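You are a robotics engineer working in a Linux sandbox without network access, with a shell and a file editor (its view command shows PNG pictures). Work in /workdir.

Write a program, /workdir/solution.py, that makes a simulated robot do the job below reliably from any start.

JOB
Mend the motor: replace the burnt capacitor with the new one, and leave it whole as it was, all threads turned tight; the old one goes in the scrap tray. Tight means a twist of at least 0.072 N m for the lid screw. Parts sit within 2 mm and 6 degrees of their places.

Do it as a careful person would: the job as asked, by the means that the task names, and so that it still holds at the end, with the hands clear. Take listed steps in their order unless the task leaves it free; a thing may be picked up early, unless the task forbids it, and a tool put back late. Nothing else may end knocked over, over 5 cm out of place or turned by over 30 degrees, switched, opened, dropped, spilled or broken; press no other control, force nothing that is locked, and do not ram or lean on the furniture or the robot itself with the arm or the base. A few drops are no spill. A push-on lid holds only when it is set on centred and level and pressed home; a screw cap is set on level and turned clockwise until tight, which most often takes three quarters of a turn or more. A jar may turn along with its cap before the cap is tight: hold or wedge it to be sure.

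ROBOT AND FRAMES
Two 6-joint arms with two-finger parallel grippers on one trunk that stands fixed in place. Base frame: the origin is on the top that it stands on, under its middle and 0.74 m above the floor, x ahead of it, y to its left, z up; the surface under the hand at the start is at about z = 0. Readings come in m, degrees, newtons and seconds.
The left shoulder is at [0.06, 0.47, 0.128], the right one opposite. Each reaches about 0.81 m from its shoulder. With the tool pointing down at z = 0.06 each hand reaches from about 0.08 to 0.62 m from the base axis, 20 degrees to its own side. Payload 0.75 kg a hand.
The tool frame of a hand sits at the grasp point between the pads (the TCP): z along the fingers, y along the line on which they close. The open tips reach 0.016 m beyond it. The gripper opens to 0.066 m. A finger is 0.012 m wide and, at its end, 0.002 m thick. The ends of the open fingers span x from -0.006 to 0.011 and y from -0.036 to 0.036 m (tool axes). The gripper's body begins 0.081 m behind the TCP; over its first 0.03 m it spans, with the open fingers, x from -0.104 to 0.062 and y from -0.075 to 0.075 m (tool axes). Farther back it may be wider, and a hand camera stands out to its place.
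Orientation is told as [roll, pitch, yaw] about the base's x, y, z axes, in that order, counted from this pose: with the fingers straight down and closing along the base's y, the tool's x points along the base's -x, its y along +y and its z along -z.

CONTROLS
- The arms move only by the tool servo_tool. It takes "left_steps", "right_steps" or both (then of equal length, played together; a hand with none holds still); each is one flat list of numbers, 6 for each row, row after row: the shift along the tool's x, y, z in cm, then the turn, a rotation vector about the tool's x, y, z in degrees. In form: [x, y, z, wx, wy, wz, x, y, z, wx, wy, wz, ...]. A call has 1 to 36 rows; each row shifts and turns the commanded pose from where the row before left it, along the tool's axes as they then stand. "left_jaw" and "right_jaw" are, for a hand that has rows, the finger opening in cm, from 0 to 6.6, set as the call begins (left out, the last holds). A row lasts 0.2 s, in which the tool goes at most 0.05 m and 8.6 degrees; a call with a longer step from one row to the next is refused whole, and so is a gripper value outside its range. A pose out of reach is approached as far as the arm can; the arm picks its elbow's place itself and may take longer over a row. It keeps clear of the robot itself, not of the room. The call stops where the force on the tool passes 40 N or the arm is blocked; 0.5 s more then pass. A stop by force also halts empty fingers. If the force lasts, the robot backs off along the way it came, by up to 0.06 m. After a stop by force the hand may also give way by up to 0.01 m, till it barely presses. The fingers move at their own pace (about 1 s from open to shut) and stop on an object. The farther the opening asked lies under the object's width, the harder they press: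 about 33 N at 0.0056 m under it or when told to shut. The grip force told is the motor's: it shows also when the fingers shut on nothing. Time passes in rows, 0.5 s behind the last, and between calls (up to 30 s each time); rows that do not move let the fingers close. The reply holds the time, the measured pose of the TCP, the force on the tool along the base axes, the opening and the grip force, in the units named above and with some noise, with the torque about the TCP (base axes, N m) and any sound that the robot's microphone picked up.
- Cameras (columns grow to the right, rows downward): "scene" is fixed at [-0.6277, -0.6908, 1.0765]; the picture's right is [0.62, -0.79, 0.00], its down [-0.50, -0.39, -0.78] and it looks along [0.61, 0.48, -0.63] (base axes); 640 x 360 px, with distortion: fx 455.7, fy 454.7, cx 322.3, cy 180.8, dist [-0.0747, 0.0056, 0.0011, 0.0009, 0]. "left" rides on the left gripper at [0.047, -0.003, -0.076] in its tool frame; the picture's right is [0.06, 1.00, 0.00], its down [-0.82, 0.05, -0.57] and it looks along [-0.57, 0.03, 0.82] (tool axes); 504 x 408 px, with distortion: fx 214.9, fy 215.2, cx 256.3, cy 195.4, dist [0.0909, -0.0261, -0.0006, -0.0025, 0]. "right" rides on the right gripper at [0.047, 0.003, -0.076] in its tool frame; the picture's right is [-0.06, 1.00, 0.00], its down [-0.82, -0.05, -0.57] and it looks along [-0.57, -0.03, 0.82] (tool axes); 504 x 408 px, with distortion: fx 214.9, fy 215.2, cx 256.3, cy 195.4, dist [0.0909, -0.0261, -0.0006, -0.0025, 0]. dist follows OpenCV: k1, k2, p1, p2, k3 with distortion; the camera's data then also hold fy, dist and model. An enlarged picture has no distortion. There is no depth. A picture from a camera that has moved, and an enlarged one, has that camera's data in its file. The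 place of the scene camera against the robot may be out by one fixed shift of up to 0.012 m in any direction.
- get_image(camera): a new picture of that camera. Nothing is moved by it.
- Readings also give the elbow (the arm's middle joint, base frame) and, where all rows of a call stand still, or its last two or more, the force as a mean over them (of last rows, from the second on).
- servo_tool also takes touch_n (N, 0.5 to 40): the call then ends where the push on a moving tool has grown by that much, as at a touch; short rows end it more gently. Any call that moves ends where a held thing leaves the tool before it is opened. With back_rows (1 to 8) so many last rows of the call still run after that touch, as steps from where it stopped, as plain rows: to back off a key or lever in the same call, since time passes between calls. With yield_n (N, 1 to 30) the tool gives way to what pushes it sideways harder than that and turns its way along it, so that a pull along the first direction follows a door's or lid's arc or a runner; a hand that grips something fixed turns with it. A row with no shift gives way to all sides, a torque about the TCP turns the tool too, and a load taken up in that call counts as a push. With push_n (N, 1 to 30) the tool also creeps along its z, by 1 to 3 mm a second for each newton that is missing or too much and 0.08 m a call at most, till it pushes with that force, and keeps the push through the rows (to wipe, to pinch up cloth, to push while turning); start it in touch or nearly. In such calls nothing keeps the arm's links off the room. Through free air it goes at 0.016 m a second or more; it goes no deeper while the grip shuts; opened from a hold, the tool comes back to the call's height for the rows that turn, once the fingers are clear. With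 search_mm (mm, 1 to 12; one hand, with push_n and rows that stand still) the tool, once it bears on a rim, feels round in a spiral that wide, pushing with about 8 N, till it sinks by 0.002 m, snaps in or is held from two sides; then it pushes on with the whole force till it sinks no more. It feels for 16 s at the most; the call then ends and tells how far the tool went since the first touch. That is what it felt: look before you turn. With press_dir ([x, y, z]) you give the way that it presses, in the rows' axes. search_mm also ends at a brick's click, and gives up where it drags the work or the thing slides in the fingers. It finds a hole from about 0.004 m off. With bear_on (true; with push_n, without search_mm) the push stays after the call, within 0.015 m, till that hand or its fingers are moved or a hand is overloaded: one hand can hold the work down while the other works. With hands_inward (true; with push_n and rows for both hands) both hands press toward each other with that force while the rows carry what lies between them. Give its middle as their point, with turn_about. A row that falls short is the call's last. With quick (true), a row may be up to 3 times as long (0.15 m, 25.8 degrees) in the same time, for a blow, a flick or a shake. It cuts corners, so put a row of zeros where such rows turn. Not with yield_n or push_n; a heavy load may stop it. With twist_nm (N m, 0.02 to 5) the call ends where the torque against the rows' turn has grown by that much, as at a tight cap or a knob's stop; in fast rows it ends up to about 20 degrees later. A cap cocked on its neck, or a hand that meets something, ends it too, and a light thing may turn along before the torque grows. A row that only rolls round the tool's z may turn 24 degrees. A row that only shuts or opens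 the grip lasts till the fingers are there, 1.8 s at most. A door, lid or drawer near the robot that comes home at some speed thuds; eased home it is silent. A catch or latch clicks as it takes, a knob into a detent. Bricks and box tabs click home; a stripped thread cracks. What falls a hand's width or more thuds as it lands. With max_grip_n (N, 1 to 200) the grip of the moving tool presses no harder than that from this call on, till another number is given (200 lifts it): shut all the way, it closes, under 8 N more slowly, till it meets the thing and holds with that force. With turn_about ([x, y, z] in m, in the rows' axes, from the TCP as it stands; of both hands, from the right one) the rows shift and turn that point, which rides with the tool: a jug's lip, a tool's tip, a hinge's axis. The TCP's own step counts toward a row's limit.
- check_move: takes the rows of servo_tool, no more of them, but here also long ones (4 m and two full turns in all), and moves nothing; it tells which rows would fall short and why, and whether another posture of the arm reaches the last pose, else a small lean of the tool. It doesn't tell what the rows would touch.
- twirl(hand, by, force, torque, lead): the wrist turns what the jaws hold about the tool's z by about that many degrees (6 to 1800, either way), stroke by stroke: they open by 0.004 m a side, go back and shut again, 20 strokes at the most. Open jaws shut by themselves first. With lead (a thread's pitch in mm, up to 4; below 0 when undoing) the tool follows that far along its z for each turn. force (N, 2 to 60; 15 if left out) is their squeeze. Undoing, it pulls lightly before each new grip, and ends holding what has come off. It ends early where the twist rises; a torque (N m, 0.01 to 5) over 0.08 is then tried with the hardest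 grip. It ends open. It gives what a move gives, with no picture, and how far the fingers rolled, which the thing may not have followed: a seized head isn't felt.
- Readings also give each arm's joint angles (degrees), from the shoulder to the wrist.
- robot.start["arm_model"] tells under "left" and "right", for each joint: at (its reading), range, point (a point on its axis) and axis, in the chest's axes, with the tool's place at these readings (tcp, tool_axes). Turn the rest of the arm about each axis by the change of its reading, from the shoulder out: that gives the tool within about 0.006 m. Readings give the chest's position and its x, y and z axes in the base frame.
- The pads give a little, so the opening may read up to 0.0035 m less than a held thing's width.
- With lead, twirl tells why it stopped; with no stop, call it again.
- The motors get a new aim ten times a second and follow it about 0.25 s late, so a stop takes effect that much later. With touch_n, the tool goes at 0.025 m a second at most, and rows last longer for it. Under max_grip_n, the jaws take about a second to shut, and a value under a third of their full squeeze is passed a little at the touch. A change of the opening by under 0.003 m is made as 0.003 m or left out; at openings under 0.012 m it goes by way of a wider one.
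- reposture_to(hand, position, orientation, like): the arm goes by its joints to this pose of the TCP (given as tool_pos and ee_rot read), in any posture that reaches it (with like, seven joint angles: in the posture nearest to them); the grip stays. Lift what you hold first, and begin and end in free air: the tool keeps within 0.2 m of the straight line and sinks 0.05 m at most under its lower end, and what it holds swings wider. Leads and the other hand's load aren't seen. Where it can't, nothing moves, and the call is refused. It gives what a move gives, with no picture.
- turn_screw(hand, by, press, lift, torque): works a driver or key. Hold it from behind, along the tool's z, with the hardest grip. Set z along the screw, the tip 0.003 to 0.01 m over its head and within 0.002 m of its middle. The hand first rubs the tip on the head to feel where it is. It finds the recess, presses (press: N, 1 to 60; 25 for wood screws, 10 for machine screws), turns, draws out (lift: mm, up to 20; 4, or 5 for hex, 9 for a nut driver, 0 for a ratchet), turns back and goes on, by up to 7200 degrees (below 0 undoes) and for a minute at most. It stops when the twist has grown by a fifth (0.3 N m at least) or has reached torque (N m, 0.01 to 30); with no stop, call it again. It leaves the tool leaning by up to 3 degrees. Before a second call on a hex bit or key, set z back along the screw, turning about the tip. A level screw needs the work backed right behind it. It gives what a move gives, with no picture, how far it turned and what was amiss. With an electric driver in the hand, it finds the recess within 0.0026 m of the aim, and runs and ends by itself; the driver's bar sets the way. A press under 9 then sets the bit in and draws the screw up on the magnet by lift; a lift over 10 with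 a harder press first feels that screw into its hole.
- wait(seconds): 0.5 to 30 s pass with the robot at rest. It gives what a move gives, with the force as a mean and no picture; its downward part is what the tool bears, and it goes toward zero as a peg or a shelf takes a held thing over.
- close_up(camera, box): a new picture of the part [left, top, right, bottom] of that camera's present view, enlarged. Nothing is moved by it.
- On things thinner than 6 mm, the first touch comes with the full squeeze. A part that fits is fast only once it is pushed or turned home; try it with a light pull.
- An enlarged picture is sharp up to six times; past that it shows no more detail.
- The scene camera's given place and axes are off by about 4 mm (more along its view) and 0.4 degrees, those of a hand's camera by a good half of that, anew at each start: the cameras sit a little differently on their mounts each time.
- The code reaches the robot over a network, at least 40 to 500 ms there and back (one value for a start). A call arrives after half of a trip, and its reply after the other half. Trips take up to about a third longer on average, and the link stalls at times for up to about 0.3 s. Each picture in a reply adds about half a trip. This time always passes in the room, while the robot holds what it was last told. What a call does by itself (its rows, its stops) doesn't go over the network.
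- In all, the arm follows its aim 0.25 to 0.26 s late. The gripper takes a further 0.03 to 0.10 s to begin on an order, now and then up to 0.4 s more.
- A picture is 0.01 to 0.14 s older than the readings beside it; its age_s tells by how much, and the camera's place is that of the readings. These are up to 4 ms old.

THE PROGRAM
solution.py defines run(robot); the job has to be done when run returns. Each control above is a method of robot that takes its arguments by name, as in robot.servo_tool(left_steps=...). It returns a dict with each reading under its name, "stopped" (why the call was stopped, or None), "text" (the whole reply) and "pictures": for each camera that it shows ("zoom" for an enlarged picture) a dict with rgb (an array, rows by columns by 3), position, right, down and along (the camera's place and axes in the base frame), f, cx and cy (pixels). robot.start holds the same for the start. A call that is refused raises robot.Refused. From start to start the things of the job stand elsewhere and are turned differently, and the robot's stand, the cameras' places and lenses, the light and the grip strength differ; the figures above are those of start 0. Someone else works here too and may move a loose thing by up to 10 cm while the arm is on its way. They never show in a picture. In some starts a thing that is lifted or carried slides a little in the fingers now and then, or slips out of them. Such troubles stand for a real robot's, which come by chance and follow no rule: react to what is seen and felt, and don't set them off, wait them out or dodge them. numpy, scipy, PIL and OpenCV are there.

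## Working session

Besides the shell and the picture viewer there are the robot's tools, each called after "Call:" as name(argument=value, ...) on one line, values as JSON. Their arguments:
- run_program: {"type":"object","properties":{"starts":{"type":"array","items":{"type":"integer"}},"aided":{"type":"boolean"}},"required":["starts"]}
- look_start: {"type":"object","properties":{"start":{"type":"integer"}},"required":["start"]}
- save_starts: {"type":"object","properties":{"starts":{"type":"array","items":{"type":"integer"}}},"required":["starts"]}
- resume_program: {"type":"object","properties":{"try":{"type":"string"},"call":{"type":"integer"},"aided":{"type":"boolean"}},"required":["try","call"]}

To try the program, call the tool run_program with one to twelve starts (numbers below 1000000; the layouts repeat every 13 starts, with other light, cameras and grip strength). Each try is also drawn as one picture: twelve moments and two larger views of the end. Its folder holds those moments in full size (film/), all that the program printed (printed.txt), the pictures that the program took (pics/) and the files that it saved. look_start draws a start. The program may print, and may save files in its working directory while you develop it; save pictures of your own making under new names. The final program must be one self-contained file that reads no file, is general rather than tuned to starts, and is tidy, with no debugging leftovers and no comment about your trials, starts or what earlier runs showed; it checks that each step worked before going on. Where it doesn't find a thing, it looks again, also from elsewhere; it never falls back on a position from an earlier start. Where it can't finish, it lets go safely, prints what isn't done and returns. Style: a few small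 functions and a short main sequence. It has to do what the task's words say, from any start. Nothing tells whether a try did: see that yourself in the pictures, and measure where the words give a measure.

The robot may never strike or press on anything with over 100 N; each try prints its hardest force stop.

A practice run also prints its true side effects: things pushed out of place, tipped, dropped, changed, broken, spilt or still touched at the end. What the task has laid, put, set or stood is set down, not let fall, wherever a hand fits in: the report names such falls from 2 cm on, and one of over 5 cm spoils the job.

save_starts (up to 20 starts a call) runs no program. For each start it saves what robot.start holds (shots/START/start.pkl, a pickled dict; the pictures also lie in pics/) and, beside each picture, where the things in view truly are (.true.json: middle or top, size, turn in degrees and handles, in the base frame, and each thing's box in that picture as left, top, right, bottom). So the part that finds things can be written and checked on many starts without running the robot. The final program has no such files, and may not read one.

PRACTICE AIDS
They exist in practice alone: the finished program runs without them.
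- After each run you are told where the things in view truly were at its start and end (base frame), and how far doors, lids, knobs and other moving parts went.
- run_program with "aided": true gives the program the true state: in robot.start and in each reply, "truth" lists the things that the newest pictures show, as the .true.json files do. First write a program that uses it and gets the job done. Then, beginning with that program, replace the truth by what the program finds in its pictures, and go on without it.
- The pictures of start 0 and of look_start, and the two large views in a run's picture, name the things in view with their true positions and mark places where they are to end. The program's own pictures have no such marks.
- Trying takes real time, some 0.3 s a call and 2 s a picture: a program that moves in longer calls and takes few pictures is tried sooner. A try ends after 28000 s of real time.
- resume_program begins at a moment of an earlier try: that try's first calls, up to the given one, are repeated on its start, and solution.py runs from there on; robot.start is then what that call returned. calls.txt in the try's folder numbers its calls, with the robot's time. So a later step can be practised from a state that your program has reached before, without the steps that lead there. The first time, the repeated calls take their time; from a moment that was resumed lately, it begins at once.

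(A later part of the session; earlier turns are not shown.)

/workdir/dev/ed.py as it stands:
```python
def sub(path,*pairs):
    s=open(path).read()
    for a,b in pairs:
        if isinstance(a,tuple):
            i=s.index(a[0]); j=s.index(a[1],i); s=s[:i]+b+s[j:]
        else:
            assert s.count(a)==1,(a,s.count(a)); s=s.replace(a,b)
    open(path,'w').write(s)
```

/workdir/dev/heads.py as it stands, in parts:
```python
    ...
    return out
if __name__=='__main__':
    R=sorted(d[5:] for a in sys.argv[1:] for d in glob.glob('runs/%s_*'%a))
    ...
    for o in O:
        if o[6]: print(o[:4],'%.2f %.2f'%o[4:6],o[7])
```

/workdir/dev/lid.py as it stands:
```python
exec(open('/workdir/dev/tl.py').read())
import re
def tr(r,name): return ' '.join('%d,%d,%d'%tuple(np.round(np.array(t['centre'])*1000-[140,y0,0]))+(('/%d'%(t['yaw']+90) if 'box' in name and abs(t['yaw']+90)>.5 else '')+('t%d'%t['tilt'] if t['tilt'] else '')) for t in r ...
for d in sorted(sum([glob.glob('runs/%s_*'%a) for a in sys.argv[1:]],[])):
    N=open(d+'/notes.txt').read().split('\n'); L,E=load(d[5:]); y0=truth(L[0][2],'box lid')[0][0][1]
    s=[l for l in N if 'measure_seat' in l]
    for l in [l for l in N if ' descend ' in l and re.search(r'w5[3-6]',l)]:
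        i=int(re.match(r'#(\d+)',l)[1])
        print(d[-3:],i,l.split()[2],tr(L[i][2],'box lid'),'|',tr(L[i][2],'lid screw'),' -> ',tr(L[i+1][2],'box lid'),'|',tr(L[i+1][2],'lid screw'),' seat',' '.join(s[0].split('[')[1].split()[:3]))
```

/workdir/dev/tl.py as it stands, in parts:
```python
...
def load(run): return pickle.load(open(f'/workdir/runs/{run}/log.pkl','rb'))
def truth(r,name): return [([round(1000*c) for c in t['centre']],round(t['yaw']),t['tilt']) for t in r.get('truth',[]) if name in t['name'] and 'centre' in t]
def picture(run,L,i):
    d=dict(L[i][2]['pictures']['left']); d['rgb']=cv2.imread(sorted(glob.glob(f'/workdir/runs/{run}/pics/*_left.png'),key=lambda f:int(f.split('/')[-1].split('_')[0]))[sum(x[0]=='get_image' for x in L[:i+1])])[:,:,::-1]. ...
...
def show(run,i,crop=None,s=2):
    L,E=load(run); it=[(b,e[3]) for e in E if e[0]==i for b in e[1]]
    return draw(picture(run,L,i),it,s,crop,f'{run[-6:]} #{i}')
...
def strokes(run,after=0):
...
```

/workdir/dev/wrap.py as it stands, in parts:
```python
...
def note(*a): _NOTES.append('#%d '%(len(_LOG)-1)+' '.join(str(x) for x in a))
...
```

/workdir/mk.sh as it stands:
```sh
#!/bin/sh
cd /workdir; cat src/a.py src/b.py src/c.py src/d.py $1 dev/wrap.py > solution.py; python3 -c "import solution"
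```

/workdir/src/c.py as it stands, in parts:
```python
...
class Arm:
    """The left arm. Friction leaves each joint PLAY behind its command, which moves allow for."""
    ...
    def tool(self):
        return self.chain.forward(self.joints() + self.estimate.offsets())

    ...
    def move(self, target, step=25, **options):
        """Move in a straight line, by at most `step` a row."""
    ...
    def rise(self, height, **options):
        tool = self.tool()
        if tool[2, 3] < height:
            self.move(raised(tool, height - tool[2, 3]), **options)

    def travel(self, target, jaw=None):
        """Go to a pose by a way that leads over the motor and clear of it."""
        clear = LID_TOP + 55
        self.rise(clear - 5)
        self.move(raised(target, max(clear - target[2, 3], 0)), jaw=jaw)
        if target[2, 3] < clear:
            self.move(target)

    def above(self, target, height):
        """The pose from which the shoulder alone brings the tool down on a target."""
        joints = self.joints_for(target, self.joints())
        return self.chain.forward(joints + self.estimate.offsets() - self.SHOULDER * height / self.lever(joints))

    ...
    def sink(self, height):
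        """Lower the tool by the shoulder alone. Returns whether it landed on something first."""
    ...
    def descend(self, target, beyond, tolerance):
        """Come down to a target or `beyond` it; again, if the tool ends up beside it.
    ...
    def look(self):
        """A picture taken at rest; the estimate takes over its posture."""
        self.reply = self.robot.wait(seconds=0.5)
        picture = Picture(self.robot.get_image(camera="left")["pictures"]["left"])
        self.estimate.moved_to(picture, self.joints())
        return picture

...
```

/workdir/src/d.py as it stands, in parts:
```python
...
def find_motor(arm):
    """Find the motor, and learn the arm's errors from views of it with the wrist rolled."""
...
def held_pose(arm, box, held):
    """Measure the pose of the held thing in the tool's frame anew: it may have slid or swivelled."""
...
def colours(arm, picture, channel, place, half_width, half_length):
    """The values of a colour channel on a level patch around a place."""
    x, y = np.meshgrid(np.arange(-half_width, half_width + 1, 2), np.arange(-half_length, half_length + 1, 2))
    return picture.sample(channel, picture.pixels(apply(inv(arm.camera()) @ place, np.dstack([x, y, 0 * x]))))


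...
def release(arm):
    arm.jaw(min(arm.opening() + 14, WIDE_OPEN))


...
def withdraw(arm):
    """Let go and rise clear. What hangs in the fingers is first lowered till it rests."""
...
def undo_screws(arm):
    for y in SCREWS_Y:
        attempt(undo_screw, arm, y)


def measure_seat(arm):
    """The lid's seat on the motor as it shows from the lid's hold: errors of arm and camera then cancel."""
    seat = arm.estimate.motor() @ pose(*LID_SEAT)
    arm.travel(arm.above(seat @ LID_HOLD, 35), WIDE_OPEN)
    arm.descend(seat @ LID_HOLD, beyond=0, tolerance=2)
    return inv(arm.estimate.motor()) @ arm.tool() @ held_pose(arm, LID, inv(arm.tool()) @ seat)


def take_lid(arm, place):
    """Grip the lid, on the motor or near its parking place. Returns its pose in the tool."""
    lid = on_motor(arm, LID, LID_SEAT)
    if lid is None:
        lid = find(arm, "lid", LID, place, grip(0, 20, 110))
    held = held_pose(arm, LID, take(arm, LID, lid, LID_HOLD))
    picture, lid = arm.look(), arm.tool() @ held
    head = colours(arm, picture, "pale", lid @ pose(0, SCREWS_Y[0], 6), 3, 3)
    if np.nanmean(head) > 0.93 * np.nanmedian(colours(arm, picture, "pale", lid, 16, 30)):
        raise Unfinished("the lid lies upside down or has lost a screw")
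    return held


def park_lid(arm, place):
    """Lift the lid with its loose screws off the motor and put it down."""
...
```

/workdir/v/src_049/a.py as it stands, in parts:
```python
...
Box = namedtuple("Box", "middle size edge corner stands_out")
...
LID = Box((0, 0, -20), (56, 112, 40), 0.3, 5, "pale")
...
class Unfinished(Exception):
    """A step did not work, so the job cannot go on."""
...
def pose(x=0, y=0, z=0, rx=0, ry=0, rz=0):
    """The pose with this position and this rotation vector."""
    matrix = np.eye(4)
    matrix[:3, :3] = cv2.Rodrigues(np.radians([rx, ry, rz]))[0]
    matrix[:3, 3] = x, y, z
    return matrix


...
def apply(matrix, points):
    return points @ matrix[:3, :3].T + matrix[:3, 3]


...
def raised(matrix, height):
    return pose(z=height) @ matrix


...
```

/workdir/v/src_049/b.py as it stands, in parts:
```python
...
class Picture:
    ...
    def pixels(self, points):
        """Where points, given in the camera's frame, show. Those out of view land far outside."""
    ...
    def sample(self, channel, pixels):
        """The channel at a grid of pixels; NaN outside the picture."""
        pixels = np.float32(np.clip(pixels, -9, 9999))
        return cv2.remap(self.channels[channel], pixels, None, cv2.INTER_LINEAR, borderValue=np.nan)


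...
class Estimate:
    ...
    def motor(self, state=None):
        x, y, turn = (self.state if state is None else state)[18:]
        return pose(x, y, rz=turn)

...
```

Call:
run_program(starts=[600,601,602,603,604,605,606,607,608,609,610,611], aided=true)

```text
start 600: the program ran to its end; ended at 717 s after 474 calls; force stops 0; side effects: none; picture: runs/051_start600/film.png
truly, at the start (base frame, m): terminal box lid middle [0.14, 0.1, 0.142], turned -90.0 degrees; new capacitor middle [0.156, -0.083, 0.034], turned -90.0 degrees; scrap top [0.09, 0.293, 0.004], turned -81.0 degrees; leaflet middle [0.378, 0.391, 0.133], turned -103.0 degrees; scrap tray middle [0.09, 0.293, 0.015], turned -81.0 degrees; returned motor middle [0.14, 0.092, 0.072], turned -90.0 degrees
truly, at the end (base frame, m): terminal box lid middle [0.14, 0.101, 0.142], turned -90.0 degrees; lid screw middle [0.14, 0.054, 0.149], turned -60.0 degrees; burnt capacitor middle [0.066, 0.3, 0.014], turned -89.0 degrees; scrap top [0.09, 0.293, 0.004], turned -81.0 degrees; returned motor middle [0.14, 0.092, 0.072], turned -90.0 degrees; stubby screwdriver middle [0.011, -0.123, 0.017], turned 67.0 degrees; scrap tray middle [0.09, 0.293, 0.015], turned -81.0 degrees
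A lid screw bears 0.091 N m.
A lid screw bears 0.086 N m.

start 601: the program ran to its end; ended at 792 s after 509 calls; force stops 0; side effects: none; picture: runs/051_start601/film.png
truly, at the start (base frame, m): terminal box lid middle [0.14, 0.1, 0.142], turned -90.0 degrees; new capacitor middle [0.156, -0.083, 0.034], turned -90.0 degrees; scrap top [0.273, 0.29, 0.004], turned -59.0 degrees; leaflet middle [0.469, 0.287, 0.133], turned -89.0 degrees; scrap tray middle [0.273, 0.29, 0.015], turned -59.0 degrees
truly, at the end (base frame, m): terminal box lid middle [0.14, 0.1, 0.142], turned -90.0 degrees; lid screw middle [0.14, 0.054, 0.149], turned -46.0 degrees; burnt capacitor middle [0.249, 0.3, 0.014], turned -84.0 degrees; scrap top [0.273, 0.29, 0.004], turned -59.0 degrees; returned motor middle [0.14, 0.092, 0.072], turned -90.0 degrees; stubby screwdriver middle [-0.044, -0.109, 0.017], turned 71.0 degrees; scrap tray middle [0.273, 0.29, 0.015], turned -59.0 degrees; leaflet middle [0.469, 0.287, 0.133], turned -89.0 degrees
A lid screw bears 0.077 N m.
A lid screw bears 0.082 N m.

start 602: the program ran to its end; ended at 969 s after 547 calls; force stops 0; side effects: none; picture: runs/051_start602/film.png
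truly, at the start (base frame, m): terminal box lid middle [0.14, 0.05, 0.142], turned -90.0 degrees; new capacitor middle [0.156, -0.133, 0.034], turned -90.0 degrees; scrap top [0.12, 0.258, 0.004], turned -49.0 degrees; leaflet middle [0.429, 0.317, 0.133], turned -76.0 degrees; scrap tray middle [0.12, 0.258, 0.015], turned -49.0 degrees
truly, at the end (base frame, m): terminal box lid middle [0.14, 0.05, 0.142], turned -90.0 degrees; lid screw middle [0.14, 0.004, 0.149], turned -45.0 degrees; burnt capacitor middle [0.09, 0.27, 0.014], turned -83.0 degrees; scrap top [0.12, 0.258, 0.004], turned -49.0 degrees; returned motor middle [0.14, 0.042, 0.072], turned -90.0 degrees; stubby screwdriver middle [0.058, -0.123, 0.017], turned 85.0 degrees; scrap tray middle [0.12, 0.258, 0.015], turned -49.0 degrees
A lid screw bears 0.095 N m.
A lid screw bears 0.085 N m.

start 603: the program ran to its end; ended at 679 s after 455 calls; force stops 0; side effects: none; picture: runs/051_start603/film.png
truly, at the start (base frame, m): terminal box lid middle [0.14, 0.1, 0.142], turned -90.0 degrees; new capacitor middle [0.156, -0.083, 0.034], turned -90.0 degrees; scrap top [0.037, 0.287, 0.004], turned -117.0 degrees; leaflet middle [0.334, 0.425, 0.133], turned -88.0 degrees; scrap tray middle [0.037, 0.287, 0.015], turned -117.0 degrees; returned motor middle [0.14, 0.092, 0.072], turned -90.0 degrees
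truly, at the end (base frame, m): terminal box lid middle [0.14, 0.1, 0.142], turned -90.0 degrees; lid screw middle [0.14, 0.054, 0.149], turned -147.0 degrees; burnt capacitor middle [0.016, 0.294, 0.014], turned -101.0 degrees; scrap top [0.037, 0.287, 0.004], turned -117.0 degrees; returned motor middle [0.14, 0.092, 0.072], turned -90.0 degrees; stubby screwdriver middle [-0.041, -0.114, 0.017], turned 88.0 degrees; scrap tray middle [0.037, 0.287, 0.015], turned -117.0 degrees
A lid screw bears 0.079 N m.
A lid screw bears 0.079 N m.

start 604: the program ran to its end; ended at 454 s after 331 calls; force stops 0; side effects: none; picture: runs/051_start604/film.png
truly, at the start (base frame, m): terminal box lid middle [0.14, 0.1, 0.142], turned -90.0 degrees; new capacitor middle [0.156, -0.083, 0.034], turned -90.0 degrees; scrap top [0.194, 0.303, 0.004], turned -80.0 degrees; leaflet middle [0.417, 0.333, 0.133], turned -94.0 degrees; scrap tray middle [0.194, 0.303, 0.015], turned -80.0 degrees; returned motor middle [0.14, 0.092, 0.072], turned -90.0 degrees
truly, at the end (base frame, m): terminal box lid middle [0.281, 0.014, 0.02], turned -89.0 degrees; new capacitor middle [0.14, 0.114, 0.14], turned -90.0 degrees; lid screw middle [0.281, 0.059, 0.027], turned -48.0 degrees; lid screw middle [0.281, -0.032, 0.027], turned -51.0 degrees; burnt capacitor middle [0.167, 0.312, 0.014], turned -88.0 degrees; scrap top [0.194, 0.303, 0.004], turned -80.0 degrees; returned motor middle [0.14, 0.092, 0.072], turned -90.0 degrees; leaflet middle [0.417, 0.333, 0.133], turned -94.0 degrees; scrap tray middle [0.194, 0.303, 0.015], turned -80.0 degrees; stubby screwdriver middle [0.031, -0.157, 0.017], turned 110.0 degrees
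refit_lid: the lid lies upside down or has lost a screw; trying again
refit_lid: the lid lies upside down or has lost a screw; trying again
Not done: the lid lies upside down or has lost a screw

start 605: the program ran to its end; ended at 847 s after 481 calls; force stops 0; side effects: none; picture: runs/051_start605/film.png
truly, at the start (base frame, m): terminal box lid middle [0.14, 0.1, 0.142], turned -90.0 degrees; new capacitor middle [0.156, -0.083, 0.034], turned -90.0 degrees; scrap top [0.209, 0.351, 0.004], turned -100.0 degrees; leaflet middle [0.436, 0.286, 0.133], turned -82.0 degrees; scrap tray middle [0.209, 0.351, 0.015], turned -100.0 degrees; returned motor middle [0.14, 0.092, 0.072], turned -90.0 degrees
truly, at the end (base frame, m): terminal box lid middle [0.14, 0.101, 0.142], turned -90.0 degrees; lid screw middle [0.14, 0.054, 0.149], turned -50.0 degrees; burnt capacitor middle [0.184, 0.36, 0.014], turned -91.0 degrees; scrap top [0.209, 0.351, 0.004], turned -100.0 degrees; returned motor middle [0.14, 0.092, 0.072], turned -90.0 degrees; stubby screwdriver middle [0.05, -0.101, 0.017], turned 84.0 degrees; scrap tray middle [0.209, 0.351, 0.015], turned -100.0 degrees; leaflet middle [0.436, 0.286, 0.133], turned -82.0 degrees
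A lid screw bears 0.083 N m.
A lid screw bears 0.086 N m.

start 606: the program ran to its end; ended at 740 s after 457 calls; force stops 0; side effects: none; picture: runs/051_start606/film.png
truly, at the start (base frame, m): terminal box lid middle [0.14, 0.1, 0.142], turned -90.0 degrees; new capacitor middle [0.156, -0.083, 0.034], turned -90.0 degrees; scrap top [0.176, 0.309, 0.004], turned -87.0 degrees; leaflet middle [0.364, 0.444, 0.133], turned -94.0 degrees; scrap tray middle [0.176, 0.309, 0.015], turned -87.0 degrees
truly, at the end (base frame, m): terminal box lid middle [0.14, 0.101, 0.142], turned -90.0 degrees; lid screw middle [0.14, 0.054, 0.149], turned -98.0 degrees; burnt capacitor middle [0.201, 0.319, 0.014], turned -84.0 degrees; scrap top [0.176, 0.309, 0.004], turned -87.0 degrees; returned motor middle [0.14, 0.092, 0.072], turned -90.0 degrees; stubby screwdriver middle [-0.021, -0.127, 0.017], turned 93.0 degrees; scrap tray middle [0.176, 0.309, 0.015], turned -87.0 degrees
A lid screw bears 0.092 N m.
A lid screw bears 0.086 N m.

start 607: the program ran to its end; ended at 254 s after 176 calls; force stops 0; side effects: none; picture: runs/051_start607/film.png
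truly, at the start (base frame, m): terminal box lid middle [0.14, 0.1, 0.142], turned -90.0 degrees; new capacitor middle [0.156, -0.083, 0.034], turned -90.0 degrees; scrap top [0.261, 0.341, 0.004], turned -82.0 degrees; leaflet middle [0.461, 0.28, 0.133], turned -84.0 degrees; scrap tray middle [0.261, 0.341, 0.015], turned -82.0 degrees; returned motor middle [0.14, 0.092, 0.072], turned -90.0 degrees
truly, at the end (base frame, m): terminal box lid middle [0.14, 0.1, 0.142], turned -90.0 degrees; new capacitor middle [0.156, -0.083, 0.034], turned -90.0 degrees; lid screw middle [0.14, 0.146, 0.152], turned -47.0 degrees; lid screw middle [0.14, 0.054, 0.152], turned -45.0 degrees; scrap top [0.261, 0.341, 0.004], turned -82.0 degrees; returned motor middle [0.14, 0.092, 0.072], turned -90.0 degrees; scrap tray middle [0.261, 0.341, 0.015], turned -82.0 degrees; stubby screwdriver middle [-0.027, -0.136, 0.017], turned 91.0 degrees; leaflet middle [0.461, 0.28, 0.133], turned -84.0 degrees
park_lid: the lid lies upside down or has lost a screw; trying again
park_lid: the lid lies upside down or has lost a screw; trying again
Not done: the lid lies upside down or has lost a screw

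start 608: the program ran to its end; ended at 710 s after 506 calls; force stops 0; side effects: none; picture: runs/051_start608/film.png
truly, at the start (base frame, m): terminal box lid middle [0.14, 0.05, 0.142], turned -90.0 degrees; new capacitor middle [0.156, -0.133, 0.034], turned -90.0 degrees; scrap top [0.141, 0.243, 0.004], turned -90.0 degrees; leaflet middle [0.355, 0.374, 0.133], turned -87.0 degrees; returned motor middle [0.14, 0.042, 0.072], turned -90.0 degrees; scrap tray middle [0.141, 0.243, 0.015], turned -90.0 degrees
truly, at the end (base frame, m): terminal box lid middle [0.14, 0.051, 0.142], turned -90.0 degrees; lid screw middle [0.14, 0.004, 0.149], turned -90.0 degrees; burnt capacitor middle [0.113, 0.253, 0.014], turned -89.0 degrees; scrap top [0.141, 0.243, 0.004], turned -90.0 degrees; returned motor middle [0.14, 0.042, 0.072], turned -90.0 degrees; stubby screwdriver middle [0.025, -0.15, 0.017], turned 100.0 degrees; scrap tray middle [0.141, 0.243, 0.015], turned -90.0 degrees
A lid screw bears 0.083 N m.
A lid screw bears 0.089 N m.

start 609: the program ran to its end; ended at 782 s after 581 calls; force stops 0; side effects: none; picture: runs/051_start609/film.png
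truly, at the start (base frame, m): terminal box lid middle [0.14, 0.1, 0.142], turned -90.0 degrees; new capacitor middle [0.156, -0.083, 0.034], turned -90.0 degrees; scrap top [0.252, 0.365, 0.004], turned -83.0 degrees; leaflet middle [0.471, 0.328, 0.133], turned -88.0 degrees; scrap tray middle [0.252, 0.365, 0.015], turned -83.0 degrees; returned motor middle [0.14, 0.092, 0.072], turned -90.0 degrees
truly, at the end (base frame, m): terminal box lid middle [0.14, 0.1, 0.142], turned -90.0 degrees; lid screw middle [0.14, 0.054, 0.149], turned -51.0 degrees; returned motor middle [0.14, 0.092, 0.072], turned -90.0 degrees; stubby screwdriver middle [0.043, -0.111, 0.017], turned 110.0 degrees; scrap tray middle [0.252, 0.365, 0.015], turned -83.0 degrees
tighten_screw: a part slipped out of the fingers; trying again
A lid screw bears 0.086 N m.
A lid screw bears 0.086 N m.

start 610: the program ran to its end; ended at 1162 s after 743 calls; force stops 0; side effects: none; picture: runs/051_start610/film.png
truly, at the start (base frame, m): terminal box lid middle [0.14, 0.1, 0.142], turned -90.0 degrees; new capacitor middle [0.156, -0.083, 0.034], turned -90.0 degrees; scrap top [0.069, 0.292, 0.004], turned -97.0 degrees; leaflet middle [0.363, 0.442, 0.133], turned -91.0 degrees; scrap tray middle [0.069, 0.292, 0.015], turned -97.0 degrees
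truly, at the end (base frame, m): terminal box lid middle [0.14, 0.101, 0.142], turned -90.0 degrees; lid screw middle [0.14, 0.054, 0.149], turned -44.0 degrees; burnt capacitor middle [0.043, 0.3, 0.014], turned -95.0 degrees; scrap top [0.069, 0.292, 0.004], turned -97.0 degrees; returned motor middle [0.14, 0.092, 0.072], turned -90.0 degrees; stubby screwdriver middle [0.033, -0.117, 0.017], turned 49.0 degrees; scrap tray middle [0.069, 0.292, 0.015], turned -97.0 degrees
tighten_screw: a lid screw is not tight; trying again
A lid screw bears 0.092 N m.
A lid screw bears 0.072 N m.

start 611: the program ran to its end; ended at 794 s after 530 calls; force stops 0; side effects: none; picture: runs/051_start611/film.png
truly, at the start (base frame, m): terminal box lid middle [0.14, 0.05, 0.142], turned -90.0 degrees; new capacitor middle [0.156, -0.133, 0.034], turned -90.0 degrees; scrap top [0.147, 0.255, 0.004], turned -58.0 degrees; leaflet middle [0.39, 0.266, 0.133], turned -102.0 degrees; scrap tray middle [0.147, 0.255, 0.015], turned -58.0 degrees; returned motor middle [0.14, 0.042, 0.072], turned -90.0 degrees
truly, at the end (base frame, m): terminal box lid middle [0.14, 0.051, 0.142], turned -90.0 degrees; lid screw middle [0.14, 0.004, 0.149], turned -111.0 degrees; scrap top [0.147, 0.255, 0.004], turned -58.0 degrees; returned motor middle [0.14, 0.042, 0.072], turned -90.0 degrees; stubby screwdriver middle [0.062, -0.128, 0.017], turned 71.0 degrees; scrap tray middle [0.147, 0.255, 0.015], turned -58.0 degrees; leaflet middle [0.39, 0.266, 0.133], turned -102.0 degrees
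tighten_screw: a part slipped out of the fingers; trying again
A lid screw bears 0.076 N m.
A lid screw bears 0.074 N m.
```

```bash
cd /workdir; python3 dev/lid.py 051; grep -h "left the tool\|thud" runs/051*/notes.txt | cut -c1-120; python3 - <<'E'
exec(open('/workdir/dev/tl.py').read())
import re
ims=[]
for run in ('051_start604','051_start607','051_start600','051_start610'):
    N=open('runs/'+run+'/notes.txt').read().split('\n'); L,E=load(run)
    ks=[k for k,l in enumerate(N) if 'colours pale' in l]
    print(run,[N[k][:110] for k in ks[:4]])
    k=ks[2] if run[-3:]=='604' else ks[0]; i=int(re.match(r'#(\d+)',N[k])[1])
    ims.append(show(run,i-2,(100,0,420,330),2))
cv2.imwrite('v.png',cv2.resize(np.vstack([np.hstack(ims[:2]),np.hstack(ims[2:])]),None,fx=.8,fy=.8,interpolation=cv2.INTER_AREA))
E
```

```text
600 286 (31) 0,0,148 | 1,45,155 -1,-46,154  ->  0,1,142 | 0,46,152 0,-46,152  seat -1.1 -0.3 161.
601 248 (9) -1,0,149t1 | -1,46,157t1 -1,-45,156t1  ->  0,1,142 | 0,46,152 0,-46,152  seat -0.2 -1.5 161.3
602 349 (29) 0,1,147t1 | 0,46,155t1 -1,-46,154t1  ->  -1,0,142 | 0,46,152 0,-46,152  seat 0.4 0.3 160.8
603 256 (8) 0,0,149 | 0,45,156 0,-47,155  ->  0,0,142 | 0,46,152 0,-46,152  seat -0.6 0.3 161.1
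605 284 (30) 0,1,148 | 0,47,155 0,-46,155  ->  0,0,142 | 0,46,152 0,-46,152  seat -0.2 -1. 161.1
606 264 (7) -1,-1,149 | 0,45,156 0,-47,156  ->  0,1,142 | 0,46,152 0,-46,152  seat 0.1 -1.3 161.5
608 301 (12) 0,0,150t1 | 1,45,157t1 0,-47,156t1  ->  0,1,142 | 0,46,152 0,-46,152  seat 1. -0.4 161.2
609 338 (64) 0,1,149t1 | 0,47,156t1 0,-45,155t1  ->  0,0,142 | 0,46,152 0,-46,152  seat 0.9 -1. 161.2
610 269 (21) -1,0,150 | 1,46,157 0,-46,156  ->  0,0,142 | -3,49,153t4 0,-45,152  seat -0.5 0. 161.3
611 262 (14) 0,0,150 | 0,45,157 0,-47,157  ->  0,0,142 | 0,46,152 0,-46,152  seat 0.7 0.4 161.3
#408    TEXT stopped in row 1 (left hand): the held thing left the tool; the commanded pose is now the measured one
#331    TEXT stopped in row 2 (left hand): the held thing left the tool; the commanded pose is now the measured one
051_start604 ['#124 colours pale [0.78 0.78 0.84 0.92 0.93 1.   1.17] <0.3: 0.00', '#124 colours pale [1.03 1.04 1.06 1.08 1.09 1.11 1.17] <0.3: 0.00', '#247 colours pale [0.91 0.92 0.92 0.95 0.99 1.02 1.13] <0.3: 0.00', '#247 colours pale [0.97 0.99 1.01 1.03 1.06 1.09 1.19] <0.3: 0.00']
051_start607 ['#120 colours pale [0.89 0.9  0.92 0.97 0.98 1.03 1.19] <0.3: 0.00', '#120 colours pale [1.   1.01 1.03 1.05 1.06 1.08 1.11] <0.3: 0.00', '#146 colours pale [0.81 0.84 0.88 0.98 1.04 1.06 1.19] <0.3: 0.00', '#146 colours pale [1.   1.01 1.03 1.04 1.06 1.08 1.12] <0.3: 0.00']
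051_start600 ['#119 colours pale [0.59 0.62 0.67 0.71 0.8  0.86 0.97] <0.3: 0.00', '#119 colours pale [0.92 0.94 0.95 0.98 0.99 1.02 1.12] <0.3: 0.00', '#249 colours pale [0.57 0.64 0.69 0.74 0.76 0.81 0.98] <0.3: 0.00', '#249 colours pale [0.81 0.83 0.85 0.88 0.9  0.92 0.98] <0.3: 0.00']
051_start610 ['#116 colours pale [0.82 0.84 0.87 0.89 0.93 0.99 1.16] <0.3: 0.00', '#116 colours pale [1.05 1.07 1.09 1.11 1.13 1.16 1.2 ] <0.3: 0.00', '#242 colours pale [0.77 0.78 0.79 0.81 0.85 0.92 1.05] <0.3: 0.00', '#242 colours pale [0.93 0.95 0.97 1.   1.03 1.07 1.1 ] <0.3: 0.00']
```

View /workdir/v.png

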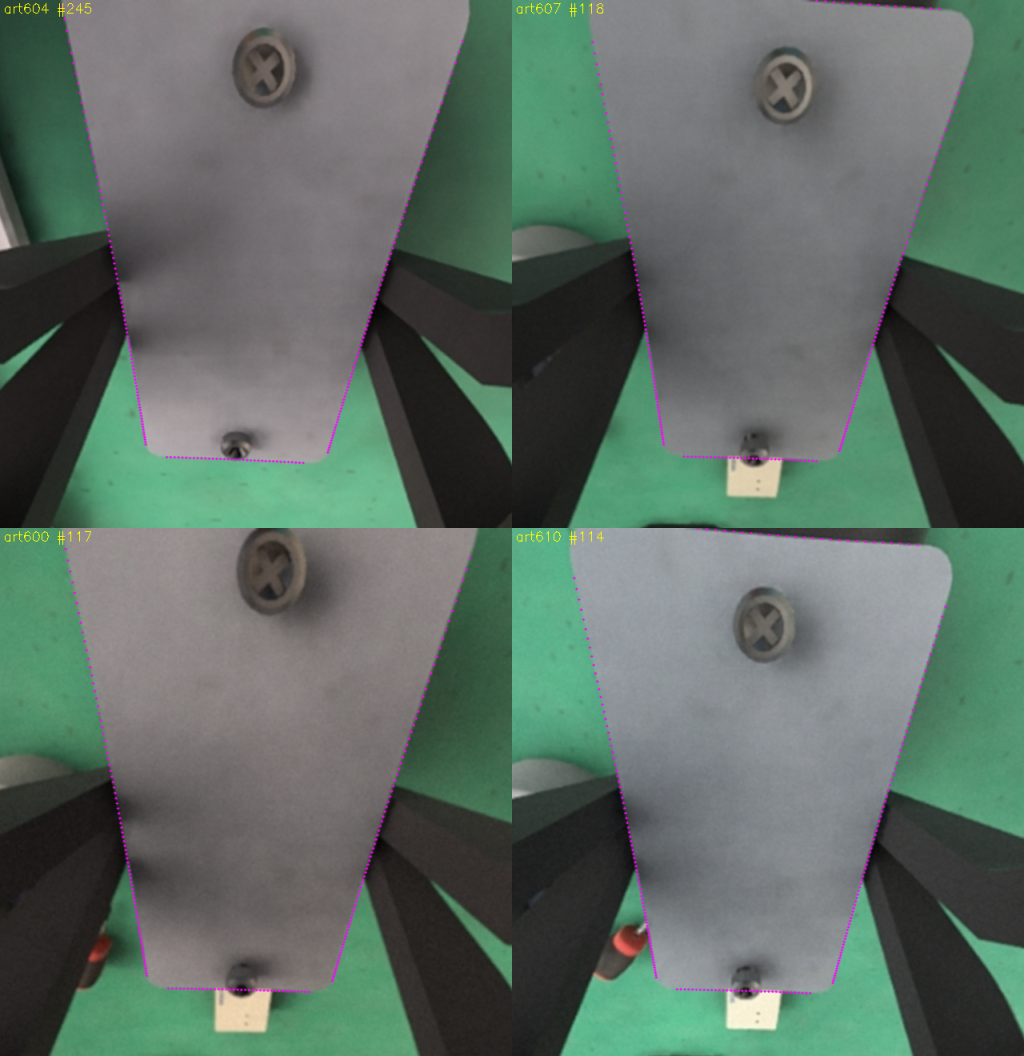

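```bash
cd /workdir; cat > dev/inv.py <<'E'
exec(open('/workdir/dev/tl.py').read())
from multiprocessing import Pool
def patch(p,V,hw,hl,step=2):
    x,y=np.meshgrid(np.arange(-hw,hw+1,step),np.arange(-hl,hl+1,step)); return p.sample('pale',p.pixels(apply(V,np.dstack([x,y,0*x]))))
def one(run):
    L,E=load(run); out=[]; last={}
    for e in E:
        if Box(*e[1][0])==LID and e[4][0]>0.5: last[e[0]]=e
    for i,e in last.items():
        p=picture(run,L,i); V=e[3]; eye=inv(V)[:3,3]; lid=truth(L[i][2],'box lid')
        if not lid or (lid[0][0][2]>60 and lid[0][2]<90): continue
        a=patch(p,V,16,30); b=patch(p,V,26,54)
        out.append((run[-3:],i,int(eye[2]),np.nanmedian(a)/np.nanpercentile(b,95),np.nanmedian(a),lid[0][2]>90))
    return out
if __name__=='__main__':
    R=sorted(d[5:] for a in sys.argv[1:] for d in glob.glob('runs/%s_*'%a))
    O=sum(Pool(4).map(one,R),[]); G=np.array([o[2:5] for o in O if not o[5]],float)
    for lo,hi in ((0,80),(80,120),(120,160),(160,300)):
        g=G[(G[:,0]>lo)&(G[:,0]<=hi)]
        if len(g): print(lo,hi,len(g),'ratio',np.nanpercentile(g[:,1],[0,5,50,100]),'top',np.nanpercentile(g[:,2],[0,50,100]))
    for o in O:
        if o[5]: print(o[:3],'%.2f %.2f'%o[3:5])
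E
python3 dev/inv.py 042 046 049 051 2>&1 | grep -v Warn; python3 - <<'E'
exec(open('/workdir/dev/tl.py').read())
for r,a in (('609',338),('610',269),('611',262)):
    print(r); strokes('051_start'+r,a)
E
```

```text
0 80 31 ratio [0.83 0.84 0.87 0.91] top [0.95 1.04 1.16]
80 120 47 ratio [0.88 0.89 0.92 0.95] top [0.97 1.11 1.25]
120 160 43 ratio [0.58 0.62 0.71 0.83] top [0.87 1.1  1.32]
160 300 11 ratio [0.96 0.97 0.98 0.99] top [1.11 1.17 1.35]
('503', 112, 131) 0.76 0.96
('503', 206, 132) 0.75 1.14
('503', 220, 92) 0.60 0.70
('503', 237, 63) 0.52 0.63
('503', 256, 106) 0.55 0.69
('503', 261, 107) 0.56 0.74
('503', 264, 92) 0.56 0.70
('503', 280, 63) 0.55 0.64
('503', 302, 127) 0.62 0.68
('503', 310, 126) 0.63 0.76
609
   #363 A: F229*(88/152,+0.1,w7.8) F308(146/151,+0.0,w7.8) F308(-159/150,+0.1,w7.6) F308(-107/150,+0.1,w7.8) F288*(-40/149,+0.2,w7.8) F12*(-41/149,+0.2,w7.8) s5(-45/149,-0.1,w7.6) s2(-50/149,+0.1,w7.6)
   #425 A: F2*(-35/149,+0.4,w7.6) s3(-38/149,+0.4,w7.6) s3(-50/149,+0.4,w7.8) s3(-52/149,+0.4,w7.8)
   #503 B: F157*(158/152,-0.1,w7.8) F254*(-98/151,+0.0,w7.8) F308(-45/151,+0.0,w7.8) F307(10/150,-0.3,w7.8) F307(62/149,+0.0,w7.8) F117*(-34/149,+0.1,w7.8) F25*(-54/149,+0.2,w8.0) F5*(-44/149,+0.1,w7.6) s4(-47/149,+0.0,w7.6) s3(-48/149,-0.2,w7.6) s2(-50/149,-0.2,w7.8)
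610
   #289 A: F11*(59/152,+0.0,w7.9) s5(59/152,-0.3,w7.9) s3(31/152,+0.1,w7.9) F151*(-141/152,+0.2,w7.9) F64*(155/152,+0.2,w7.9) F307(-153/151,+0.2,w7.7) F31*(175/151,+0.2,w7.9) F22*(154/151,+0.2,w7.9) s4(150/151,+0.1,w7.9) s3(122/151,+0.1,w7.9) F23*(75/151,+0.1,w7.7) s4(71/151,+0.1,w7.9) F57*(-10/151,+0.1,w7.9) F7*(-17/150,+0.1,w7.9) s4(-21/150,+0.0,w7.9) s4(-50/150,+0.0,w7.7) s2(-77/150,+0.0,w7.9) F12*(-112/150,+0.2,w7.9) s6(-117/150,+0.0,w7.9) F29*(-172/150,-0.1,w7.7) F33*(155/150,-0.1,w7.7) F34*(122/150,-0.1,w7.9) F35*(87/150,+0.0,w7.9) F33*(56/150,-0.1,w7.9) F63*(-7/150,+0.1,w7.9) F62*(-69/150,+0.1,w7.9) F99*(-168/149,+0.1,w7.7) F78*(114/149,+0.2,w7.9) F68*(52/149,+0.2,w7.9)
   #529 A: F38*(49/149,-0.1,w7.7) F35*(28/149,+0.0,w7.9) F3*(41/149,-0.1,w7.7) s4(37/149,-0.1,w7.7) s2(33/149,-0.1,w7.9) s3(31/149,-0.1,w7.9)
   #611 B: F40*(-84/152,-0.3,w7.9) F110*(165/152,-0.1,w7.7) F110*(60/152,-0.2,w7.9) F77*(-16/151,-0.2,w7.9) F156*(-172/151,-0.3,w7.9) F6*(-179/151,-0.2,w7.9) s4(177/151,-0.3,w7.9) F25*(127/151,-0.2,w7.9) F308(-179/150,-0.3,w7.9) F72*(107/150,-0.1,w7.7) F309(163/149,+0.0,w7.9) F48*(114/149,+0.1,w7.9) F34*(80/149,-0.1,w7.9) F52*(30/149,-0.1,w7.9) F25*(7/149,-0.1,w7.9) s4(3/149,-0.1,w7.9) F9*(-33/149,+0.1,w7.9) s4(-37/149,+0.0,w7.9) s2(-41/149,-0.2,w7.7) s3(-43/149,-0.2,w7.7)
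611
   #281 A: F308(41/152,-0.1,w7.8) F306(94/151,-0.1,w7.8) F306(149/150,-0.1,w7.8) F306(-157/149,-0.1,w7.8) F224*(-7/149,-0.1,w7.8) F7*(0/149,+0.0,w7.8) s4(-4/149,-0.1,w7.8) s2(-16/149,-0.2,w7.6)
   #348 A: F4*(0/149,-0.2,w7.8) s4(-4/149,-0.2,w7.6) s3(-16/149,+0.0,w7.6) s3(-18/149,-0.2,w7.8)
   #442 B: F39*(-152/152,+0.0,w7.8) F51*(157/152,+0.0,w7.8) F79*(76/152,+0.0,w7.8) F153*(-77/151,+0.0,w7.8) F104*(179/151,+0.0,w7.8) F308(-125/151,+0.0,w7.8) F90*(148/150,-0.1,w7.8) F100*(49/150,+0.0,w7.8) F106*(-56/150,-0.1,w7.8) F156*(148/150,-0.1,w7.8) F99*(50/149,-0.1,w7.8) F154*(-97/149,+0.1,w7.8) F22*(-103/149,+0.0,w7.6) s4(-103/149,-0.2,w7.8) s3(-107/149,+0.0,w7.6) s2(-108/149,-0.1,w7.6)
```

```bash
cd /workdir; python3 - <<'E'
import sys; sys.path.insert(0,'dev')
from ed import sub
sub('src/d.py',
(('    picture, lid = arm.look(), arm.tool() @ held\n','    return held\n\n\ndef park_lid'),'''    face = colours(arm, arm.look(), "pale", arm.tool() @ held, 26, 54)
    if np.nanmedian(face) < 0.7 * np.nanpercentile(face, 95):
        raise Unfinished("the lid lies upside down")
'''))
E
sed -i 's/np.nanmedian(a)\/np.nanpercentile(b,95)/np.nanmedian(b)\/np.nanpercentile(b,95)/; s/if not lid or (lid\[0\]\[0\]\[2\]>60 and lid\[0\]\[2\]<90): continue/if not lid: continue/' dev/inv.py; python3 dev/inv.py 049 051 2>&1 | grep -v Warn
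cat > dev/e.py <<'E'

def tr(arm,name):
    y0=round(arm.estimate.state[19]/50)*50
    return ' '.join('%d,%d,%d'%tuple(np.round(np.array(t['centre'])*1000-[140,y0,0]))+(('/%d'%(t['yaw']+90) if 'box' in name and abs(t['yaw']+90)>.5 else '')+('t%d'%t['tilt'] if t['tilt'] else '')) for t in arm.reply.get('truth',[]) if name in t['name'] and 'centre' in t)
def both(arm): return tr(arm,'box lid')+' | '+tr(arm,'lid screw')
def dev_run(robot):
    arm=Arm(robot); find_motor(arm); undo_screws(arm); place=arm.estimate.motor()@pose(145,-90,40); lid_seat=measure_seat(arm)
    for h in (3,3,3,3,3,3,3,3):
      try:
        held=take_lid(arm,place); seat=arm.estimate.motor()@lid_seat
        arm.move(raised(arm.tool(),14),step=3); arm.travel(pose(100,-60,50)@seat@inv(held))
        arm.travel(raised(seat,35)@inv(held))
        target=raised(seat,h)@inv(held_pose(arm,LID,held)); n=len(_LOG)
        arm.descend(arm.above(target,4),beyond=0,tolerance=0.7); a=both(arm); n=len(_LOG)-n
        l=arm.sink(target[2,3]); b=both(arm); f=arm.reply['left_force']
        release(arm); c=both(arm); arm.rise(200); note('RES',h,n,a,' => ',b,l,' => ',c,' => ',both(arm) if both(arm)!=c else '')
      except Unfinished as e: note('RES',e); withdraw(arm)
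E
./mk.sh dev/e.py
```

```text
0 80 83 ratio [0.86 0.86 0.9  0.94] top [0.95 1.06 1.24]
80 120 51 ratio [0.89 0.91 0.94 0.96] top [0.97 1.14 1.31]
120 160 85 ratio [0.44 0.47 0.98 0.99] top [0.87 1.21 1.45]
('503', 112, 131) 0.60 0.96
('503', 206, 132) 0.46 1.14
('503', 220, 92) 0.65 0.70
('503', 237, 63) 0.61 0.63
('503', 256, 106) 0.62 0.69
('503', 261, 107) 0.63 0.74
('503', 264, 92) 0.62 0.70
('503', 280, 63) 0.62 0.64
('503', 302, 127) 0.63 0.68
('503', 310, 126) 0.59 0.76
```

Call:
run_program(starts=[610,505,602,401,307,300], aided=true)

```text
start 610: the program ran to its end; ended at 662 s after 492 calls; force stops 0; side effects: none; picture: runs/052_start610/film.png
truly, at the start (base frame, m): terminal box lid middle [0.14, 0.1, 0.142], turned -90.0 degrees; new capacitor middle [0.156, -0.083, 0.034], turned -90.0 degrees; scrap top [0.069, 0.292, 0.004], turned -97.0 degrees; leaflet middle [0.363, 0.442, 0.133], turned -91.0 degrees; scrap tray middle [0.069, 0.292, 0.015], turned -97.0 degrees
truly, at the end (base frame, m): terminal box lid middle [0.14, 0.1, 0.142], turned -90.0 degrees; new capacitor middle [0.156, -0.083, 0.034], turned -90.0 degrees; lid screw middle [0.14, 0.147, 0.152], turned -57.0 degrees; lid screw middle [0.14, 0.054, 0.152], turned -48.0 degrees; scrap top [0.069, 0.292, 0.004], turned -97.0 degrees; returned motor middle [0.14, 0.092, 0.072], turned -90.0 degrees; scrap tray middle [0.069, 0.292, 0.015], turned -97.0 degrees; stubby screwdriver middle [0.033, -0.117, 0.017], turned 49.0 degrees; leaflet middle [0.363, 0.442, 0.133], turned -91.0 degrees

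start 505: the program ran to its end; ended at 716 s after 649 calls; force stops 0; side effects: none; picture: runs/052_start505/film.png
truly, at the start (base frame, m): terminal box lid middle [0.14, 0.1, 0.142], turned -90.0 degrees; new capacitor middle [0.156, -0.083, 0.034], turned -90.0 degrees; scrap top [0.252, 0.365, 0.004], turned -83.0 degrees; leaflet middle [0.471, 0.328, 0.133], turned -88.0 degrees; scrap tray middle [0.252, 0.365, 0.015], turned -83.0 degrees
truly, at the end (base frame, m): terminal box lid middle [0.14, 0.1, 0.144], turned -90.0 degrees; lid screw middle [0.14, 0.142, 0.153], turned -51.0 degrees; lid screw middle [0.135, 0.048, 0.149], turned -67.0 degrees; scrap top [0.252, 0.365, 0.004], turned -83.0 degrees; returned motor middle [0.14, 0.092, 0.072], turned -90.0 degrees; stubby screwdriver middle [0.043, -0.111, 0.017], turned 110.0 degrees; scrap tray middle [0.252, 0.365, 0.015], turned -83.0 degrees; leaflet middle [0.471, 0.328, 0.133], turned -88.0 degrees

start 602: the program ran to its end; ended at 909 s after 618 calls; force stops 0; side effects: cr screw0 does not stay where it was left; picture: runs/052_start602/film.png
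truly, at the start (base frame, m): terminal box lid middle [0.14, 0.05, 0.142], turned -90.0 degrees; new capacitor middle [0.156, -0.133, 0.034], turned -90.0 degrees; scrap top [0.12, 0.258, 0.004], turned -49.0 degrees; leaflet middle [0.429, 0.317, 0.133], turned -76.0 degrees; scrap tray middle [0.12, 0.258, 0.015], turned -49.0 degrees
truly, at the end (base frame, m): terminal box lid middle [0.14, 0.051, 0.142], turned -90.0 degrees; new capacitor middle [0.156, -0.133, 0.034], turned -90.0 degrees; lid screw middle [0.144, 0.089, 0.171], turned 166.0 degrees; lid screw middle [0.161, 0.0, 0.148], turned -134.0 degrees; scrap top [0.12, 0.258, 0.004], turned -49.0 degrees; returned motor middle [0.14, 0.042, 0.072], turned -90.0 degrees; stubby screwdriver middle [0.058, -0.123, 0.017], turned 85.0 degrees; scrap tray middle [0.12, 0.258, 0.015], turned -49.0 degrees; leaflet middle [0.429, 0.317, 0.133], turned -76.0 degrees

start 401: the program ran to its end; ended at 793 s after 566 calls; force stops 0; side effects: none; picture: runs/052_start401/film.png
truly, at the start (base frame, m): terminal box lid middle [0.14, 0.1, 0.142], turned -90.0 degrees; new capacitor middle [0.156, -0.083, 0.034], turned -90.0 degrees; scrap top [0.252, 0.365, 0.004], turned -83.0 degrees; leaflet middle [0.471, 0.328, 0.133], turned -88.0 degrees; scrap tray middle [0.252, 0.365, 0.015], turned -83.0 degrees; returned motor middle [0.14, 0.092, 0.072], turned -90.0 degrees
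truly, at the end (base frame, m): terminal box lid middle [0.248, 0.043, 0.02], turned -87.0 degrees; new capacitor middle [0.156, -0.083, 0.034], turned -90.0 degrees; lid screw middle [0.269, 0.086, 0.026], turned -60.0 degrees; lid screw middle [0.257, -0.002, 0.026], turned -38.0 degrees; burnt capacitor middle [0.14, 0.114, 0.14], turned -90.0 degrees; scrap top [0.252, 0.365, 0.004], turned -83.0 degrees; returned motor middle [0.14, 0.092, 0.072], turned -90.0 degrees; stubby screwdriver middle [0.043, -0.111, 0.017], turned 110.0 degrees; scrap tray middle [0.252, 0.365, 0.015], turned -83.0 degrees; leaflet middle [0.471, 0.328, 0.133], turned -88.0 degrees

start 307: the program ran to its end; ended at 657 s after 572 calls; force stops 0; side effects: none; picture: runs/052_start307/film.png
truly, at the start (base frame, m): terminal box lid middle [0.14, 0.1, 0.142], turned -90.0 degrees; new capacitor middle [0.156, -0.083, 0.034], turned -90.0 degrees; scrap top [0.176, 0.309, 0.004], turned -87.0 degrees; leaflet middle [0.364, 0.444, 0.133], turned -94.0 degrees; scrap tray middle [0.176, 0.309, 0.015], turned -87.0 degrees; returned motor middle [0.14, 0.092, 0.072], turned -90.0 degrees
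truly, at the end (base frame, m): terminal box lid middle [0.14, 0.101, 0.142], turned -90.0 degrees; new capacitor middle [0.156, -0.083, 0.034], turned -90.0 degrees; lid screw middle [0.14, 0.146, 0.152], turned -86.0 degrees; lid screw middle [0.14, 0.054, 0.152], turned -27.0 degrees; scrap top [0.176, 0.309, 0.004], turned -87.0 degrees; returned motor middle [0.14, 0.092, 0.072], turned -90.0 degrees; scrap tray middle [0.176, 0.309, 0.015], turned -87.0 degrees; stubby screwdriver middle [-0.021, -0.127, 0.017], turned 93.0 degrees; leaflet middle [0.364, 0.444, 0.133], turned -94.0 degrees

start 300: the program ran to its end; ended at 401 s after 312 calls; force stops 1, the hardest at 40 N; side effects: none; picture: runs/052_start300/film.png
truly, at the start (base frame, m): terminal box lid middle [0.14, 0.1, 0.142], turned -90.0 degrees; new capacitor middle [0.156, -0.083, 0.034], turned -90.0 degrees; scrap top [0.2, 0.377, 0.004], turned -113.0 degrees; leaflet middle [0.405, 0.369, 0.133], turned -90.0 degrees; scrap tray middle [0.2, 0.377, 0.015], turned -113.0 degrees; returned motor middle [0.14, 0.092, 0.072], turned -90.0 degrees
truly, at the end (base frame, m): terminal box lid middle [0.372, 0.093, 0.028], turned -103.0 degrees; new capacitor middle [0.156, -0.083, 0.034], turned -90.0 degrees; lid screw middle [0.308, 0.146, 0.003], turned 111.0 degrees; lid screw middle [0.28, 0.085, 0.003], turned -93.0 degrees; burnt capacitor middle [0.145, 0.113, 0.147], turned -92.0 degrees; scrap top [0.2, 0.377, 0.004], turned -113.0 degrees; returned motor middle [0.14, 0.093, 0.077], turned -92.0 degrees; leaflet middle [0.405, 0.369, 0.133], turned -90.0 degrees; scrap tray middle [0.2, 0.377, 0.015], turned -113.0 degrees; stubby screwdriver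 middle [0.064, -0.149, 0.017], turned 89.0 degrees
```

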